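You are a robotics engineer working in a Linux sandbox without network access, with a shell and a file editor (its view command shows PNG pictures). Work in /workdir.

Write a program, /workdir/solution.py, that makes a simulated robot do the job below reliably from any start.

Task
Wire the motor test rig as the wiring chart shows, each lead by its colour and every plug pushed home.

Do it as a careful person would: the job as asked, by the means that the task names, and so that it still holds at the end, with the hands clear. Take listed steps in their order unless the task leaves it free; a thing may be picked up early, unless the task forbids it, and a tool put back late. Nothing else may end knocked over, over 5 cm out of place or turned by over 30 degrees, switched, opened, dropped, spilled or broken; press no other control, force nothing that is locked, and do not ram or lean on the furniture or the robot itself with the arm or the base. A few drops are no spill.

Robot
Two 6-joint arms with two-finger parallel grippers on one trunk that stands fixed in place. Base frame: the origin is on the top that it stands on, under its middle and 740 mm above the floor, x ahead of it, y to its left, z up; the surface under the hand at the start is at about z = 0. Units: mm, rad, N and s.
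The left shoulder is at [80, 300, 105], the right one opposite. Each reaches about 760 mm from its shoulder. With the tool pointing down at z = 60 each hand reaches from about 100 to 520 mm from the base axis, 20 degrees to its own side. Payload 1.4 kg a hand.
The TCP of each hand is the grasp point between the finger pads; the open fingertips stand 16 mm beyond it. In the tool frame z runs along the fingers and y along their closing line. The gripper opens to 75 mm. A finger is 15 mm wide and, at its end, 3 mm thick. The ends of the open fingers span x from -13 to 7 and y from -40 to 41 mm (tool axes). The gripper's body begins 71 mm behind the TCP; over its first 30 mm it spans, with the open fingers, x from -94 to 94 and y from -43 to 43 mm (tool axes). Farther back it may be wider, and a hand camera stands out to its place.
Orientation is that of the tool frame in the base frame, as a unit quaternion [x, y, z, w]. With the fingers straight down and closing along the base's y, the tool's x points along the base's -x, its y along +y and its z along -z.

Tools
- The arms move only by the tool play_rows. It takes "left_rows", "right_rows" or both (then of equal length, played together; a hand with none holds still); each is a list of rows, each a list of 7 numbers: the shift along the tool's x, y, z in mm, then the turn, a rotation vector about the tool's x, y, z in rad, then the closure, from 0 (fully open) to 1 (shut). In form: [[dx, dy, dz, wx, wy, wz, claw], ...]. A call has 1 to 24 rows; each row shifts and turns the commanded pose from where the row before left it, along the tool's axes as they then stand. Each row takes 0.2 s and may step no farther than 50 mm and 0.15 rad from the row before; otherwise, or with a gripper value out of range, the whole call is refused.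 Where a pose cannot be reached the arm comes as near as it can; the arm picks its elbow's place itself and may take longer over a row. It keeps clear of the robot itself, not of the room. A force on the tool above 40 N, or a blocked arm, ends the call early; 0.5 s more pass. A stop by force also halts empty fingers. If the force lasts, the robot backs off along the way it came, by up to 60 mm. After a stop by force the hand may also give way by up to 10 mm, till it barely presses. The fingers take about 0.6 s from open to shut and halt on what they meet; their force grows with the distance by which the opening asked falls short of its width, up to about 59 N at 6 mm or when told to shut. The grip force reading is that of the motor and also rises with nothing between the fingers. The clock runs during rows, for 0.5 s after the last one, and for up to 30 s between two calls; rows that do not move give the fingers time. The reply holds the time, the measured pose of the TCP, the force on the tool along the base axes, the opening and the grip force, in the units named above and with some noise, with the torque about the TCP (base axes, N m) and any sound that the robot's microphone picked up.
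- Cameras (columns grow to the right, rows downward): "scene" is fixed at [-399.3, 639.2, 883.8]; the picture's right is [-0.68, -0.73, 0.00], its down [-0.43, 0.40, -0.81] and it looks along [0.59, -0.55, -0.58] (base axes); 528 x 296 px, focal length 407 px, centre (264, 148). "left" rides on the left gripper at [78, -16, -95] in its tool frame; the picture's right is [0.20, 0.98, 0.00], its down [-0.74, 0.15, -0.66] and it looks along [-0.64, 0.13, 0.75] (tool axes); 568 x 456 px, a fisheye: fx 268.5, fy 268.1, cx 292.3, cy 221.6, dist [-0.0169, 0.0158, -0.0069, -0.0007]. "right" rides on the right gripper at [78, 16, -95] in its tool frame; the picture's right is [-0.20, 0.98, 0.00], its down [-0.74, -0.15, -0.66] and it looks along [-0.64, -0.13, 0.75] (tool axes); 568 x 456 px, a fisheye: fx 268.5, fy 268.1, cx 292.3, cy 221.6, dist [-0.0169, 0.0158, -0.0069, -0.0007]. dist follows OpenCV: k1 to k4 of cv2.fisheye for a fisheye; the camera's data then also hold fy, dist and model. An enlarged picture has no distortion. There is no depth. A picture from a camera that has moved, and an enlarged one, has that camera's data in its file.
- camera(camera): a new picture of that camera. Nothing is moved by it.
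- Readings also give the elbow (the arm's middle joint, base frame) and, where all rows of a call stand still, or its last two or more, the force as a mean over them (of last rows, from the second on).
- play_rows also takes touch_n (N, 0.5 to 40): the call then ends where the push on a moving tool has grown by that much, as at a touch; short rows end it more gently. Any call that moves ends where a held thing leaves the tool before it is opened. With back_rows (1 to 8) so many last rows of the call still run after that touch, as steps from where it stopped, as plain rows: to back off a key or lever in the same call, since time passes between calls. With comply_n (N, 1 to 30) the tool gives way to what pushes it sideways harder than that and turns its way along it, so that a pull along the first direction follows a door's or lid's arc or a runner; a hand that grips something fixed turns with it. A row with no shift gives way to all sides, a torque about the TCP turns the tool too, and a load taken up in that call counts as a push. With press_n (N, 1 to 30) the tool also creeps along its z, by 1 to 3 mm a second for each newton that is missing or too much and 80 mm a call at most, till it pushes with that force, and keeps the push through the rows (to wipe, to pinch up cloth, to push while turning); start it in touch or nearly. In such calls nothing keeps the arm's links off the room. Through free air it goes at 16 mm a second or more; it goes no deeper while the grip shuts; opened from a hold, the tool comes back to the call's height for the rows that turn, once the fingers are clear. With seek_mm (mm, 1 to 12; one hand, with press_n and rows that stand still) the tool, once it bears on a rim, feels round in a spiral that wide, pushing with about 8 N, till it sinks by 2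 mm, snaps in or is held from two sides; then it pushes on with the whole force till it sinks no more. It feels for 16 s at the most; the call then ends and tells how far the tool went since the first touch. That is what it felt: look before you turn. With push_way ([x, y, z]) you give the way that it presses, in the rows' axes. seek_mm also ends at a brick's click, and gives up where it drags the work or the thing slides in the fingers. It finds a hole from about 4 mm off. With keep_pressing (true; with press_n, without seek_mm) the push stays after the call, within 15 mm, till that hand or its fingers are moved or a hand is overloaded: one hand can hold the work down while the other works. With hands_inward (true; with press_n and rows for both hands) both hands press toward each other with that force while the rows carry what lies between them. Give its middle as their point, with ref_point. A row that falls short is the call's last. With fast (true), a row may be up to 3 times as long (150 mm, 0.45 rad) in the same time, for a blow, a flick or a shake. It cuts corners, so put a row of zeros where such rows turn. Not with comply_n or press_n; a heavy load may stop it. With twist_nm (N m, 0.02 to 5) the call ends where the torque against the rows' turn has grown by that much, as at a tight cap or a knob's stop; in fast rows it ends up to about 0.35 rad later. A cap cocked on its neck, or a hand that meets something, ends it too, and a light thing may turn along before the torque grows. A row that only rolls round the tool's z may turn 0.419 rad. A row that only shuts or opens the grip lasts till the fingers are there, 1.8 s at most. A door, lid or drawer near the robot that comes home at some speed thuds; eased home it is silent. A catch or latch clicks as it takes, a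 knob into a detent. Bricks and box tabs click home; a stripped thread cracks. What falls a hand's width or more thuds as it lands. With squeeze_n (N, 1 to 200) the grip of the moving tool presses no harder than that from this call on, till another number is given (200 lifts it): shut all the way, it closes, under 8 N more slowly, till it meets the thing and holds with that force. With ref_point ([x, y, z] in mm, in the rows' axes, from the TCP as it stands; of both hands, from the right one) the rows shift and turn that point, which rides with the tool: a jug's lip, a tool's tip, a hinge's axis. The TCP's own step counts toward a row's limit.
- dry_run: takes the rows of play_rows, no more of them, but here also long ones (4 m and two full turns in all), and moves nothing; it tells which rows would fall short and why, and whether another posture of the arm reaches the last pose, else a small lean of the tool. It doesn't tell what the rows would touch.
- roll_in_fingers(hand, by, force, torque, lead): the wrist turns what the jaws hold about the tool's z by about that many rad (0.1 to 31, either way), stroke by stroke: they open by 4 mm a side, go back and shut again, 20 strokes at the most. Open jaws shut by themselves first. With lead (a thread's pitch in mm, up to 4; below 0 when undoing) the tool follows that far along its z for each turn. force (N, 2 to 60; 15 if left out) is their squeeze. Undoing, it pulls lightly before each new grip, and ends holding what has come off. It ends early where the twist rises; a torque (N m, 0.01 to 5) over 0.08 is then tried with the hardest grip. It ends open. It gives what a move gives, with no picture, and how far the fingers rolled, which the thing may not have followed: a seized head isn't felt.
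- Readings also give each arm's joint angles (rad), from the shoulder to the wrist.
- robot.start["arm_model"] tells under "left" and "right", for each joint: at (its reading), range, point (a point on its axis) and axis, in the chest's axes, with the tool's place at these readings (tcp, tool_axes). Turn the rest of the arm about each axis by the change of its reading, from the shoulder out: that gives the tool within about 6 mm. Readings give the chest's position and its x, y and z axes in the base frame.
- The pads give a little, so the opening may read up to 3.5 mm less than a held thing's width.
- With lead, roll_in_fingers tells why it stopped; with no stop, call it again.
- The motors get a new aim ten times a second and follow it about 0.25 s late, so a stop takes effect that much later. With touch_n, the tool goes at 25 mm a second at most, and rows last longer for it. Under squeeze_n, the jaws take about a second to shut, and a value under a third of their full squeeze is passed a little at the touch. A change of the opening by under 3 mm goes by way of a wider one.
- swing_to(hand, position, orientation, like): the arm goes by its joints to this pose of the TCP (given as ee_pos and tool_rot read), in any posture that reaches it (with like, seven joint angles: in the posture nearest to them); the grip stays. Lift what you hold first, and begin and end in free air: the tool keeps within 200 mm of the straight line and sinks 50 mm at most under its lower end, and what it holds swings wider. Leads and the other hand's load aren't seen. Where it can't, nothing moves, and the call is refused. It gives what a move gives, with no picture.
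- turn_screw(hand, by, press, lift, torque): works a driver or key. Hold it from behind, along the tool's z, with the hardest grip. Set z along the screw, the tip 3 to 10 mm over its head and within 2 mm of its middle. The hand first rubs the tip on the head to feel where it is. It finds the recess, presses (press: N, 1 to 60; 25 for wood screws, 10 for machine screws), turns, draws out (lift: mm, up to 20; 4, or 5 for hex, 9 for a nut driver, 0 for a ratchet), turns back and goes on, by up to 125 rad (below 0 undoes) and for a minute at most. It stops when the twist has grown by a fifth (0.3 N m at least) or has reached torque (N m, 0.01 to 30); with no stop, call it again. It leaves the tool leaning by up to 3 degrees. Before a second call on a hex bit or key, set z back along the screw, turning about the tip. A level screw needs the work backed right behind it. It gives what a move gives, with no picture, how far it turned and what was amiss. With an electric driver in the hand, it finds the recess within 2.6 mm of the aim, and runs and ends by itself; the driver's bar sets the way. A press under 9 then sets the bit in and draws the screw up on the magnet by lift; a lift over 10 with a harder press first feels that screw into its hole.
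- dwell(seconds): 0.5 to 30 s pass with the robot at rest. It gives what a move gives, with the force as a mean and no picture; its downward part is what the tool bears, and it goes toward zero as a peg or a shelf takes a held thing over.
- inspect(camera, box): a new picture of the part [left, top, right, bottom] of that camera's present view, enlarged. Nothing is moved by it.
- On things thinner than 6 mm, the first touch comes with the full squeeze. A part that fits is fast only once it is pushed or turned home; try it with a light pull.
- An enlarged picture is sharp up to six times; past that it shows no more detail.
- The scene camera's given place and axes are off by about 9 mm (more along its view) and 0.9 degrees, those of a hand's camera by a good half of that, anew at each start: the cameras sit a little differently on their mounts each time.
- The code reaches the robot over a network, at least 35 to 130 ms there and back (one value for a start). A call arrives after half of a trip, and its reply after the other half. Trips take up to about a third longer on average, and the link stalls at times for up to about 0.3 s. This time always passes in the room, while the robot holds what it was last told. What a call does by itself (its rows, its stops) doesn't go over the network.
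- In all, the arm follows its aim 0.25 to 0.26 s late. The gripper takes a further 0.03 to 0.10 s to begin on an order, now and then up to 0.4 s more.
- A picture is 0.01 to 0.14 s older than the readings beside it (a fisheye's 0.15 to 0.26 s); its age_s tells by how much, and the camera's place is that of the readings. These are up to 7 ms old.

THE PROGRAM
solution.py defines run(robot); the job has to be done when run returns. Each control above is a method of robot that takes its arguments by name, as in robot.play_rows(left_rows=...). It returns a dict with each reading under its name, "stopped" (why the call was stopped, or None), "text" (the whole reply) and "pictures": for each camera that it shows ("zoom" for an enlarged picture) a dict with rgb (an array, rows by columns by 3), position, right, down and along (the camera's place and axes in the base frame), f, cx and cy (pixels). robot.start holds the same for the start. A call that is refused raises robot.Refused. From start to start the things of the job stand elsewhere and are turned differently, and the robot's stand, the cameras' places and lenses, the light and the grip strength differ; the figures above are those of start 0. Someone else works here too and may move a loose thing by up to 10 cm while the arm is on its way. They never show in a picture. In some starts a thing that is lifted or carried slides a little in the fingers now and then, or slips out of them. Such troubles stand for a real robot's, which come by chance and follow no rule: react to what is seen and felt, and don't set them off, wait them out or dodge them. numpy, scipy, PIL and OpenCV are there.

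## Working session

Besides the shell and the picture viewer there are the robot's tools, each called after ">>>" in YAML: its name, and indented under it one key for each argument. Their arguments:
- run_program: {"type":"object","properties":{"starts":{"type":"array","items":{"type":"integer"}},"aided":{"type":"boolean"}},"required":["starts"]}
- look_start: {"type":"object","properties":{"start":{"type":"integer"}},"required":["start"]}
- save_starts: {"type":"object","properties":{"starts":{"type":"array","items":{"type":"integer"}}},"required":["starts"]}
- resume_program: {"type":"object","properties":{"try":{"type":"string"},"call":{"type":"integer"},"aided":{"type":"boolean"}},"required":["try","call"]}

Start 0 reads:
t: 0.0
left_ee_pos: [397.1, 298.0, 132.4]
left_tool_rot: [-0.001, 1.0, -0.001, -0.002]
left_contact_force: [0.7, 0.0, 0.5]
left_ft_torque: [-0.02, 0.0, -0.05]
left_gripper_width: 75.0
left_gripper_force: 0.0
left_joint angles: [0.003, 0.436, 0.0, 1.264, 1.447, 1.569, 0.007]
left_elbow: [191.0, 299.2, 343.8]
right_ee_pos: [398.4, -297.9, 130.7]
right_tool_rot: [0.002, 1.0, 0.001, 0.001]
right_contact_force: [-0.9, 0.0, 0.4]
right_ft_torque: [0.0, 0.01, 0.03]
right_gripper_width: 75.0
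right_gripper_force: 0.1
right_joint angles: [0.003, 0.435, 0.0, 1.271, 1.435, 1.569, 0.007]
right_elbow: [191.1, -299.0, 345.1]
chest position: [0.0, -0.0, 105.0]
chest axes: [[1.0, 0.0, 0.0], [0.0, 1.0, 0.0], [0.0, 0.0, 1.0]]
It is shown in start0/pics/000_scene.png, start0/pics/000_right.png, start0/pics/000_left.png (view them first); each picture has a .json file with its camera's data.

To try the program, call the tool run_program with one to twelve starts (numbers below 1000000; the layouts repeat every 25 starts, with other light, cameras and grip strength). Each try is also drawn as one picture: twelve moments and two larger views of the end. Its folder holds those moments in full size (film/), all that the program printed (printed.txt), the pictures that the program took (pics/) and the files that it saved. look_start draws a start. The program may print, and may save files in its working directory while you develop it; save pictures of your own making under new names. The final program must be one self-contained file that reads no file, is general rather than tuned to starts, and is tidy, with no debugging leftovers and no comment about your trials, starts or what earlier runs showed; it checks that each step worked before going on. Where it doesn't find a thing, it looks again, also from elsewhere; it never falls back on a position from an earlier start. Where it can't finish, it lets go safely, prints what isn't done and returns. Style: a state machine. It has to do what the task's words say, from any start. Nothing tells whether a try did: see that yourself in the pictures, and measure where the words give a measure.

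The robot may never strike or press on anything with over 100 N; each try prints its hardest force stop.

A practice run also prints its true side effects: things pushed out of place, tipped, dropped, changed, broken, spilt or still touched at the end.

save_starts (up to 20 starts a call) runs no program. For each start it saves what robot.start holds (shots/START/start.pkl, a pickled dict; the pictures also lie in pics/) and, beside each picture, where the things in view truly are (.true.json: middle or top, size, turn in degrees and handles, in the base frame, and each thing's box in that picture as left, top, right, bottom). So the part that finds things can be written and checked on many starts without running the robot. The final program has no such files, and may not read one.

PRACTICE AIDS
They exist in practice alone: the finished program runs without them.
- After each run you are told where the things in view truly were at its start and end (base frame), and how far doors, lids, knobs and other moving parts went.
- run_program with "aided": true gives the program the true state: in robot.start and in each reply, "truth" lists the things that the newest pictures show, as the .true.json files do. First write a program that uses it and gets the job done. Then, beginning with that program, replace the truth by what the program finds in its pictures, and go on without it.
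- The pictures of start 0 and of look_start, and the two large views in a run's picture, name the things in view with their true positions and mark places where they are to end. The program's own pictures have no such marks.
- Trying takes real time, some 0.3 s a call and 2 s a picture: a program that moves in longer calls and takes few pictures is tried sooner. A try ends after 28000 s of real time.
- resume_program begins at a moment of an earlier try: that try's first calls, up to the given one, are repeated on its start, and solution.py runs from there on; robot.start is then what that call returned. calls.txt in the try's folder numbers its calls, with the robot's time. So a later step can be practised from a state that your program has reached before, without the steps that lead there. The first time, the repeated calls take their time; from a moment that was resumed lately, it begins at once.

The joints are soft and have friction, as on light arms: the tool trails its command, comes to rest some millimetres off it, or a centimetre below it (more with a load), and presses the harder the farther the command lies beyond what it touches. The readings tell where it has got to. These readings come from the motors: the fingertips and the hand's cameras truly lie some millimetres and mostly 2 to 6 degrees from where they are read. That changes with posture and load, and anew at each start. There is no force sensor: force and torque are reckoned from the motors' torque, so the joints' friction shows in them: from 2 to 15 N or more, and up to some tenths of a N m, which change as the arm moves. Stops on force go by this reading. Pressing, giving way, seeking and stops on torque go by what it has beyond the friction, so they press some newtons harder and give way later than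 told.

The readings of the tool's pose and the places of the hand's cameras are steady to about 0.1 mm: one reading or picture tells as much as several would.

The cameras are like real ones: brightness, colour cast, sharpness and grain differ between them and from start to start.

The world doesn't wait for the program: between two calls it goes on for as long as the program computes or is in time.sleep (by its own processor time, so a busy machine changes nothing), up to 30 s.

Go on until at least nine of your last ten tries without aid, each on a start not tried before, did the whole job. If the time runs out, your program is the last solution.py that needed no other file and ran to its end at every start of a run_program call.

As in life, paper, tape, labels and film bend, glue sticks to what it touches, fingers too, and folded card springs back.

```bash
cd /workdir; ls -laR . | head -50; cat start0/pics/*.json; nproc; free -g; python3 -V
```

```text
.:
total 16
drwxr-xr-x  4 agent agent 4096 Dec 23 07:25 .
drwxr-xr-x 22 root  root  4096 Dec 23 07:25 ..
drwxr-xr-x  2 agent agent 4096 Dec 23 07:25 pics
drwxr-xr-x  3 agent agent 4096 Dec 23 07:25 start0

./pics:
total 8
drwxr-xr-x 2 agent agent 4096 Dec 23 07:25 .
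drwxr-xr-x 4 agent agent 4096 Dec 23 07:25 ..

./start0:
total 12
drwxr-xr-x 3 agent agent 4096 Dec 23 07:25 .
drwxr-xr-x 4 agent agent 4096 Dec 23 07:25 ..
drwxr-xr-x 2 agent agent 4096 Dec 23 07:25 pics

./start0/pics:
total 880
drwxr-xr-x 2 agent agent   4096 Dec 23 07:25 .
drwxr-xr-x 3 agent agent   4096 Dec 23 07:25 ..
-rw-r--r-- 1 agent agent    274 Jan  1  1970 000_left.json
-rw-r--r-- 1 agent agent 303941 Jan  1  1970 000_left.png
-rw-r--r-- 1 agent agent    274 Jan  1  1970 000_right.json
-rw-r--r-- 1 agent agent 331373 Jan  1  1970 000_right.png
-rw-r--r-- 1 agent agent    196 Jan  1  1970 000_scene.json
-rw-r--r-- 1 agent agent 241312 Jan  1  1970 000_scene.png
{"position": [320.0, 281.9, 227.3], "right": [-0.2053, 0.9787, -0.0026], "down": [0.7418, 0.1573, 0.6519], "along": [0.6384, 0.1319, -0.7583], "f": 268.5, "cx": 292.3, "cy": 221.6, "fy": 268.1, "dist": [-0.0169, 0.0158, -0.0069, -0.0007], "model": "fisheye", "age_s": 0.236}{"position": [319.8, -281.4, 224.8], "right": [0.2063, 0.9785, 0.001], "down": [0.7374, -0.1562, 0.6572], "along": [0.6432, -0.1348, -0.7537], "f": 268.5, "cx": 292.3, "cy": 221.6, "fy": 268.1, "dist": [-0.0169, 0.0158, -0.0069, -0.0007], "model": "fisheye", "age_s": 0.232}{"position": [-399.3, 639.2, 883.8], "right": [-0.6819, -0.7315, 0.0], "down": [-0.4257, 0.3968, -0.8132], "along": [0.5948, -0.5545, -0.582], "f": 406.6, "cx": 264.0, "cy": 148.0, "age_s": 0.098}2
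               total        used        free      shared  buff/cache   available
Mem:               3           0           3           0           0           3
Swap:              0           0           0
Python 3.13.15
```

View /workdir/start0/pics/000_scene.png

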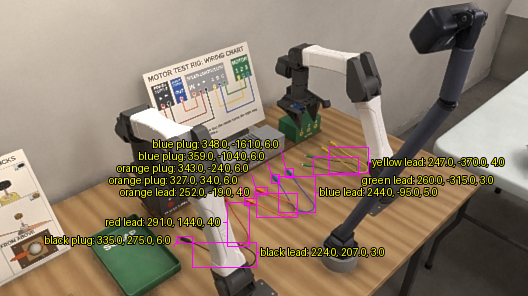

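View /workdir/start0/pics/000_right.png

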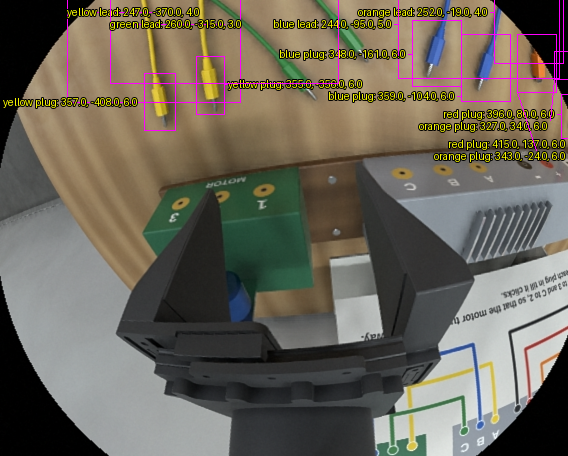

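View /workdir/start0/pics/000_left.png

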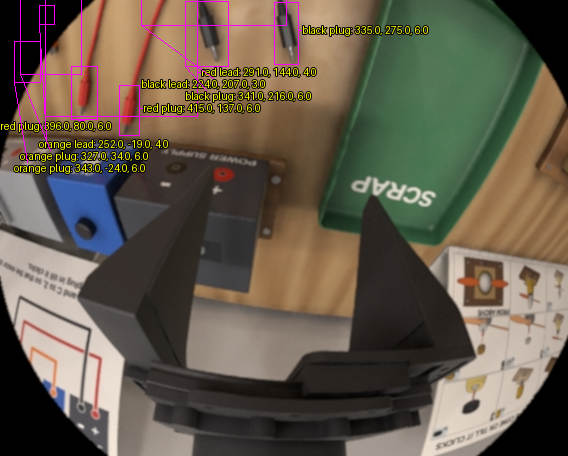

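>>> save_starts:
  starts: [0,1,2,3,4,5,6,7,8,9,10,11,12,13,14,15,16,17,18,19]

```text
shots/0: start.pkl, pics/000_scene.true.json, pics/000_right.true.json, pics/000_left.true.json
shots/1: start.pkl, pics/000_scene.true.json, pics/000_right.true.json, pics/000_left.true.json
shots/2: start.pkl, pics/000_scene.true.json, pics/000_right.true.json, pics/000_left.true.json
shots/3: start.pkl, pics/000_scene.true.json, pics/000_right.true.json, pics/000_left.true.json
shots/4: start.pkl, pics/000_scene.true.json, pics/000_right.true.json, pics/000_left.true.json
shots/5: start.pkl, pics/000_scene.true.json, pics/000_right.true.json, pics/000_left.true.json
shots/6: start.pkl, pics/000_scene.true.json, pics/000_right.true.json, pics/000_left.true.json
shots/7: start.pkl, pics/000_scene.true.json, pics/000_right.true.json, pics/000_left.true.json
shots/8: start.pkl, pics/000_scene.true.json, pics/000_right.true.json, pics/000_left.true.json
shots/9: start.pkl, pics/000_scene.true.json, pics/000_right.true.json, pics/000_left.true.json
shots/10: start.pkl, pics/000_scene.true.json, pics/000_right.true.json, pics/000_left.true.json
shots/11: start.pkl, pics/000_scene.true.json, pics/000_right.true.json, pics/000_left.true.json
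shots/12: start.pkl, pics/000_scene.true.json, pics/000_right.true.json, pics/000_left.true.json
shots/13: start.pkl, pics/000_scene.true.json, pics/000_right.true.json, pics/000_left.true.json
shots/14: start.pkl, pics/000_scene.true.json, pics/000_right.true.json, pics/000_left.true.json
shots/15: start.pkl, pics/000_scene.true.json, pics/000_right.true.json, pics/000_left.true.json
shots/16: start.pkl, pics/000_scene.true.json, pics/000_right.true.json, pics/000_left.true.json
shots/17: start.pkl, pics/000_scene.true.json, pics/000_right.true.json, pics/000_left.true.json
shots/18: start.pkl, pics/000_scene.true.json, pics/000_right.true.json, pics/000_left.true.json
shots/19: start.pkl, pics/000_scene.true.json, pics/000_right.true.json, pics/000_left.true.json
```

>>> look_start:
  start: 1

```text
t: 0.0
left_ee_pos: [399.9, 297.6, 108.2]
left_tool_rot: [-0.001, 1.0, -0.002, 0.003]
left_contact_force: [0.0, -0.5, -1.1]
left_ft_torque: [0.02, 0.01, -0.02]
left_gripper_width: 75.0
left_gripper_force: 0.0
left_joint angles: [0.005, 0.429, 0.0, 1.367, 1.339, 1.567, 0.005]
left_elbow: [189.9, 299.0, 344.9]
right_ee_pos: [398.6, -298.1, 130.6]
right_tool_rot: [0.002, 1.0, 0.001, 0.002]
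right_contact_force: [-0.9, 0.0, 0.2]
right_ft_torque: [0.03, 0.02, 0.01]
right_gripper_width: 75.0
right_gripper_force: 0.1
right_joint angles: [0.003, 0.435, 0.0, 1.271, 1.433, 1.569, 0.007]
right_elbow: [191.0, -300.0, 344.0]
chest position: [0.0, -0.2, 105.0]
chest axes: [[1.0, 0.0, 0.0], [0.0, 1.0, 0.0], [0.0, 0.0, 1.0]]
pictures: runs/002_start1/pics/000_scene.png, runs/002_start1/pics/000_right.png, runs/002_start1/pics/000_left.png
```

```bash
cd /workdir; ls -R shots/0 runs; cat shots/0/pics/000_scene.true.json; echo; cat shots/0/pics/000_right.true.json; python3 -c "
import pickle
d=pickle.load(open('shots/0/start.pkl','rb'))
for k,v in d.items():
    if k=='pictures':
        for c,p in v.items(): print(c,{a:(b.shape if a=='rgb' else b) for a,b in p.items()})
    else: print(k,v)
"
```

```text
runs:
002_start1

runs/002_start1:
pics

runs/002_start1/pics:
000_left.json
000_left.png
000_right.json
000_right.png
000_scene.json
000_scene.png

shots/0:
pics
start.pkl

shots/0/pics:
000_left.json
000_left.png
000_left.true.json
000_right.json
000_right.png
000_right.true.json
000_scene.json
000_scene.png
000_scene.true.json
{"time_s": 0.0, "things": [{"name": "red lead", "centre": [291.0, 144.0, 4.0], "corners": [[374.0, 88.0, 6.0], [393.0, 144.0, 6.0], [223.0, 186.0, 5.0], [212.0, 144.0, 7.0]], "top_z": 7.0, "box": [227, 202, 249, 246]}, {"name": "red plug", "centre": [415.0, 137.0, 6.0], "size": [11.0, 11.0, 50.0], "yaw": -107.0, "tilt": 90, "foot_top_z": [0.0, 11.0]}, {"name": "red plug", "centre": [396.0, 80.0, 6.0], "size": [11.0, 11.0, 50.0], "yaw": -109.0, "tilt": 90, "foot_top_z": [0.0, 11.0]}, {"name": "black lead", "centre": [224.0, 207.0, 3.0], "corners": [[159.0, 163.0, 2.0], [320.0, 208.0, 7.0], [313.0, 267.0, 6.0], [144.0, 204.0, 2.0]], "top_z": 8.0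, "box": [192, 242, 256, 267]}, {"name": "black plug", "centre": [335.0, 275.0, 6.0], "size": [11.0, 11.0, 50.0], "yaw": -69.0, "tilt": 90, "foot_top_z": [0.0, 11.0], "box": [177, 236, 192, 243]}, {"name": "black plug", "centre": [341.0, 216.0, 6.0], "size": [11.0, 11.0, 50.0], "yaw": -70.0, "tilt": 88, "foot_top_z": [-1.0, 13.0]}, {"name": "orange lead", "centre": [252.0, -19.0, 4.0], "corners": [[213.0, -53.0, 5.0], [324.0, -29.0, 6.0], [309.0, 28.0, 6.0], [202.0, -11.0, 2.0]], "top_z": 7.0, "box": [256, 193, 297, 217]}, {"name": "orange plug", "centre": [327.0, 34.0, 6.0], "size": [12.0, 12.0, 42.0], "yaw": -74.0, "tilt": 90, "foot_top_z": [0.0, 12.0], "box": [244, 198, 256, 205]}, {"name": "orange plug", "centre": [343.0, -24.0, 6.0], "size": [12.0, 12.0, 42.0], "yaw": -76.0, "tilt": 90, "foot_top_z": [0.0, 12.0], "box": [255, 187, 267, 194]}, {"name": "yellow lead", "centre": [247.0, -370.0, 4.0], "corners": [[334.0, -405.0, 6.0], [333.0, -354.0, 6.0], [182.0, -342.0, 5.0], [179.0, -385.0, 2.0]], "top_z": 7.0, "box": [329, 147, 368, 173]}, {"name": "yellow plug", "centre": [355.0, -356.0, 6.0], "size": [11.0, 11.0, 50.0], "yaw": -96.0, "tilt": 89, "foot_top_z": [0.0, 12.0]}, {"name": "yellow plug", "centre": [357.0, -408.0, 6.0], "size": [11.0, 11.0, 50.0], "yaw": -98.0, "tilt": 90, "foot_top_z": [0.0, 11.0]}, {"name": "blue lead", "centre": [244.0, -95.0, 5.0], "corners": [[326.0, -154.0, 6.0], [337.0, -97.0, 6.0], [188.0, -49.0, 10.0], [170.0, -88.0, 7.0]], "top_z": 11.0, "box": [278, 176, 315, 212]}, {"name": "blue plug", "centre": [359.0, -104.0, 6.0], "size": [11.0, 11.0, 50.0], "yaw": -107.0, "tilt": 90, "foot_top_z": [0.0, 11.0], "box": [271, 174, 279, 183]}, {"name": "blue plug", "centre": [348.0, -161.0, 6.0], "size": [11.0, 11.0, 50.0], "yaw": -109.0, "tilt":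 90, "foot_top_z": [0.0, 11.0], "box": [285, 168, 293, 177]}, {"name": "green lead", "centre": [260.0, -315.0, 3.0], "corners": [[222.0, -366.0, 2.0], [345.0, -295.0, 6.0], [316.0, -248.0, 6.0], [197.0, -332.0, 2.0]], "top_z": 6.0, "box": [313, 157, 358, 174]}]}
{"time_s": 0.0, "things": [{"name": "red lead", "centre": [291.0, 144.0, 4.0], "corners": [[374.0, 88.0, 6.0], [393.0, 144.0, 6.0], [223.0, 186.0, 5.0], [212.0, 144.0, 7.0]], "top_z": 7.0}, {"name": "red plug", "centre": [415.0, 137.0, 6.0], "size": [11.0, 11.0, 50.0], "yaw": -107.0, "tilt": 90, "foot_top_z": [0.0, 11.0], "box": [584, 139, 587, 145]}, {"name": "red plug", "centre": [396.0, 80.0, 6.0], "size": [11.0, 11.0, 50.0], "yaw": -109.0, "tilt": 90, "foot_top_z": [0.0, 11.0], "box": [561, 94, 585, 138]}, {"name": "black lead", "centre": [224.0, 207.0, 3.0], "corners": [[159.0, 163.0, 2.0], [320.0, 208.0, 7.0], [313.0, 267.0, 6.0], [144.0, 204.0, 2.0]], "top_z": 8.0}, {"name": "black plug", "centre": [335.0, 275.0, 6.0], "size": [11.0, 11.0, 50.0], "yaw": -69.0, "tilt": 90, "foot_top_z": [0.0, 11.0]}, {"name": "black plug", "centre": [341.0, 216.0, 6.0], "size": [11.0, 11.0, 50.0], "yaw": -70.0, "tilt": 88, "foot_top_z": [-1.0, 13.0]}, {"name": "orange lead", "centre": [252.0, -19.0, 4.0], "corners": [[213.0, -53.0, 5.0], [324.0, -29.0, 6.0], [309.0, 28.0, 6.0], [202.0, -11.0, 2.0]], "top_z": 7.0, "box": [494, -30, 563, 63]}, {"name": "orange plug", "centre": [327.0, 34.0, 6.0], "size": [12.0, 12.0, 42.0], "yaw": -74.0, "tilt": 90, "foot_top_z": [0.0, 12.0], "box": [554, 51, 570, 79]}, {"name": "orange plug", "centre": [343.0, -24.0, 6.0], "size": [12.0, 12.0, 42.0], "yaw": -76.0, "tilt": 90, "foot_top_z": [0.0, 12.0], "box": [517, 34, 556, 92]}, {"name": "yellow lead", "centre": [247.0, -370.0, 4.0], "corners":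 [[334.0, -405.0, 6.0], [333.0, -354.0, 6.0], [182.0, -342.0, 5.0], [179.0, -385.0, 2.0]], "top_z": 7.0, "box": [67, -76, 240, 102]}, {"name": "yellow plug", "centre": [355.0, -356.0, 6.0], "size": [11.0, 11.0, 50.0], "yaw": -96.0, "tilt": 89, "foot_top_z": [0.0, 12.0], "box": [196, 56, 224, 114]}, {"name": "yellow plug", "centre": [357.0, -408.0, 6.0], "size": [11.0, 11.0, 50.0], "yaw": -98.0, "tilt": 90, "foot_top_z": [0.0, 11.0], "box": [144, 73, 175, 130]}, {"name": "blue lead", "centre": [244.0, -95.0, 5.0], "corners": [[326.0, -154.0, 6.0], [337.0, -97.0, 6.0], [188.0, -49.0, 10.0], [170.0, -88.0, 7.0]], "top_z": 11.0, "box": [398, -66, 559, 78]}, {"name": "blue plug", "centre": [359.0, -104.0, 6.0], "size": [11.0, 11.0, 50.0], "yaw": -107.0, "tilt": 90, "foot_top_z": [0.0, 11.0], "box": [461, 34, 510, 101]}, {"name": "blue plug", "centre": [348.0, -161.0, 6.0], "size": [11.0, 11.0, 50.0], "yaw": -109.0, "tilt": 90, "foot_top_z": [0.0, 11.0], "box": [412, 20, 461, 86]}, {"name": "green lead", "centre": [260.0, -315.0, 3.0], "corners": [[222.0, -366.0, 2.0], [345.0, -295.0, 6.0], [316.0, -248.0, 6.0], [197.0, -332.0, 2.0]], "top_z": 6.0, "box": [110, -78, 338, 83]}]}stopped None
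text t: 0.0
left_ee_pos: [397.1, 298.0, 132.4]
left_tool_rot: [-0.001, 1.0, -0.001, -0.002]
left_contact_force: [0.7, 0.0, 0.5]
left_ft_torque: [-0.02, 0.0, -0.05]
left_gripper_width: 75.0
left_gripper_force: 0.0
left_joint angles: [0.003, 0.436, 0.0, 1.264, 1.447, 1.569, 0.007]
left_elbow: [191.0, 299.2, 343.8]
right_ee_pos: [398.4, -297.9, 130.7]
right_tool_rot: [0.002, 1.0, 0.001, 0.001]
right_contact_force: [-0.9, 0.0, 0.4]
right_ft_torque: [0.0, 0.01, 0.03]
right_gripper_width: 75.0
right_gripper_force: 0.1
right_joint angles: [0.003, 0.435, 0.0, 1.271, 1.435, 1.569, 0.007]
right_elbow: [191.1, -299.0, 345.1]
chest position: [0.0, -0.0, 105.0]
chest axes: [[1.0, 0.0, 0.0], [0.0, 1.0, 0.0], [0.0, 0.0, 1.0]]
t 0.0
left_ee_pos [397.1, 298.0, 132.4]
left_tool_rot [-0.001, 1.0, -0.001, -0.002]
left_contact_force [0.7, 0.0, 0.5]
left_ft_torque [-0.02, 0.0, -0.05]
left_gripper_width 75.0
left_gripper_force 0.0
left_joint angles [0.003, 0.436, 0.0, 1.264, 1.447, 1.569, 0.007]
left_elbow [191.0, 299.2, 343.8]
right_ee_pos [398.4, -297.9, 130.7]
right_tool_rot [0.002, 1.0, 0.001, 0.001]
right_contact_force [-0.9, 0.0, 0.4]
right_ft_torque [0.0, 0.01, 0.03]
right_gripper_width 75.0
right_gripper_force 0.1
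right_joint angles [0.003, 0.435, 0.0, 1.271, 1.435, 1.569, 0.007]
right_elbow [191.1, -299.0, 345.1]
chest position [0.0, -0.0, 105.0]
chest axes [[1.0, 0.0, 0.0], [0.0, 1.0, 0.0], [0.0, 0.0, 1.0]]
scene {'position': array([-399.3,  639.2,  883.8]), 'right': array([-0.6819, -0.7315,  0.    ]), 'down': array([-0.4257,  0.3968, -0.8132]), 'along': array([ 0.5948, -0.5545, -0.582 ]), 'f': 406.6, 'cx': 264.0, 'cy': 148.0, 'age_s': 0.098, 'rgb': (296, 528, 3)}
right {'position': array([ 319.8, -281.4,  224.8]), 'right': array([0.2063, 0.9785, 0.001 ]), 'down': array([ 0.7374, -0.1562,  0.6572]), 'along': array([ 0.6432, -0.1348, -0.7537]), 'f': 268.5, 'cx': 292.3, 'cy': 221.6, 'fy': 268.1, 'dist': array([-0.0169,  0.0158, -0.0069, -0.0007]), 'model': 'fisheye', 'age_s': 0.232, 'rgb': (456, 568, 3)}
left {'position': array([320. , 281.9, 227.3]), 'right': array([-0.2053,  0.9787, -0.0026]), 'down': array([0.7418, 0.1573, 0.6519]), 'along': array([ 0.6384,  0.1319, -0.7583]), 'f': 268.5, 'cx': 292.3, 'cy': 221.6, 'fy': 268.1, 'dist': array([-0.0169,  0.0158, -0.0069, -0.0007]), 'model': 'fisheye', 'age_s': 0.236, 'rgb': (456, 568, 3)}
arm_model {'left': {'at': [0.00384, 0.43563, 0.0, 1.26414, 1.44601, 1.56835, 0.00628], 'range': [[-2.58309, 3.01942], [-1.53589, 2.05949], [0.0, 0.0], [0.03491, 3.05433], [-1.53589, 1.53589], [0.03491, 3.10669], [-2.05949, 2.05949]], 'point': [[60.0, 300.0, -40.9], [80.0, 299.9, 0.0], [80.0, 299.9, 0.0], [191.4, 299.5, 239.4], [442.1, 298.5, 267.4], [481.3, 298.3, 193.2], [441.6, 298.4, 158.1]], 'axis': [[0.0, 0.0, -1.0], [0.0039, 1.0, 0.0], [0.0, 0.0, 0.0], [0.0039, 1.0, 0.0], [0.0039, 1.0, 0.0], [1.0, -0.0039, -0.0042], [0.0042, 0.0025, 1.0]], 'slides': [False, False, False, False, False, False, False], 'tcp': [397.1, 298.0, 27.3], 'tool_axes':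 [[-1.0, -0.0024, 0.0042], [-0.0024, 1.0, -0.0025], [-0.0042, -0.0025, -1.0]]}, 'right': {'at': [0.00419, 0.43406, 0.0, 1.27112, 1.43396, 1.56853, 0.0075], 'range': [[-2.58309, 3.01942], [-1.53589, 2.05949], [0.0, 0.0], [0.03491, 3.05433], [-1.53589, 1.53589], [0.03491, 3.10669], [-2.05949, 2.05949]], 'point': [[60.0, -300.0, -40.9], [80.0, -299.9, 0.0], [80.0, -299.9, 0.0], [191.0, -299.4, 239.6], [441.8, -298.4, 266.2], [481.5, -298.2, 192.3], [442.1, -298.3, 156.9]], 'axis': [[0.0, 0.0, 1.0], [-0.0042, 1.0, 0.0], [0.0, 0.0, 0.0], [-0.0042, 1.0, 0.0], [-0.0042, 1.0, 0.0], [-1.0, -0.0042, -0.0025], [0.0025, 0.0023, -1.0]], 'slides': [False, False, False, False, False, False, False], 'tcp': [398.4, -297.9, 25.8], 'tool_axes': [[-1.0, 0.0034, -0.0024], [0.0033, 1.0, 0.0023], [0.0025, 0.0023, -1.0]]}}
```

>>> save_starts:
  starts: [20,21,22,23,24]

```text
shots/20: start.pkl, pics/000_scene.true.json, pics/000_right.true.json, pics/000_left.true.json
shots/21: start.pkl, pics/000_scene.true.json, pics/000_right.true.json, pics/000_left.true.json
shots/22: start.pkl, pics/000_scene.true.json, pics/000_right.true.json, pics/000_left.true.json
shots/23: start.pkl, pics/000_scene.true.json, pics/000_right.true.json, pics/000_left.true.json
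shots/24: start.pkl, pics/000_scene.true.json, pics/000_right.true.json, pics/000_left.true.json
```

```bash
cd /workdir; mkdir -p tmp; python3 -c "
from PIL import Image
for k in range(3):
    ids=list(range(k*9,min(25,k*9+9)))
    W=Image.new('RGB',(528*3,296*3))
    for i,s in enumerate(ids):
        W.paste(Image.open(f'shots/{s}/pics/000_scene.png'),((i%3)*528,(i//3)*296))
    W.save(f'tmp/scenes{k}.png')
import pickle
d=pickle.load(open('shots/0/start.pkl','rb'))
Image.fromarray(d['pictures']['scene']['rgb']).resize((1584,888),Image.LANCZOS).save('tmp/s0.png')
"
```

```text
(no output)
```

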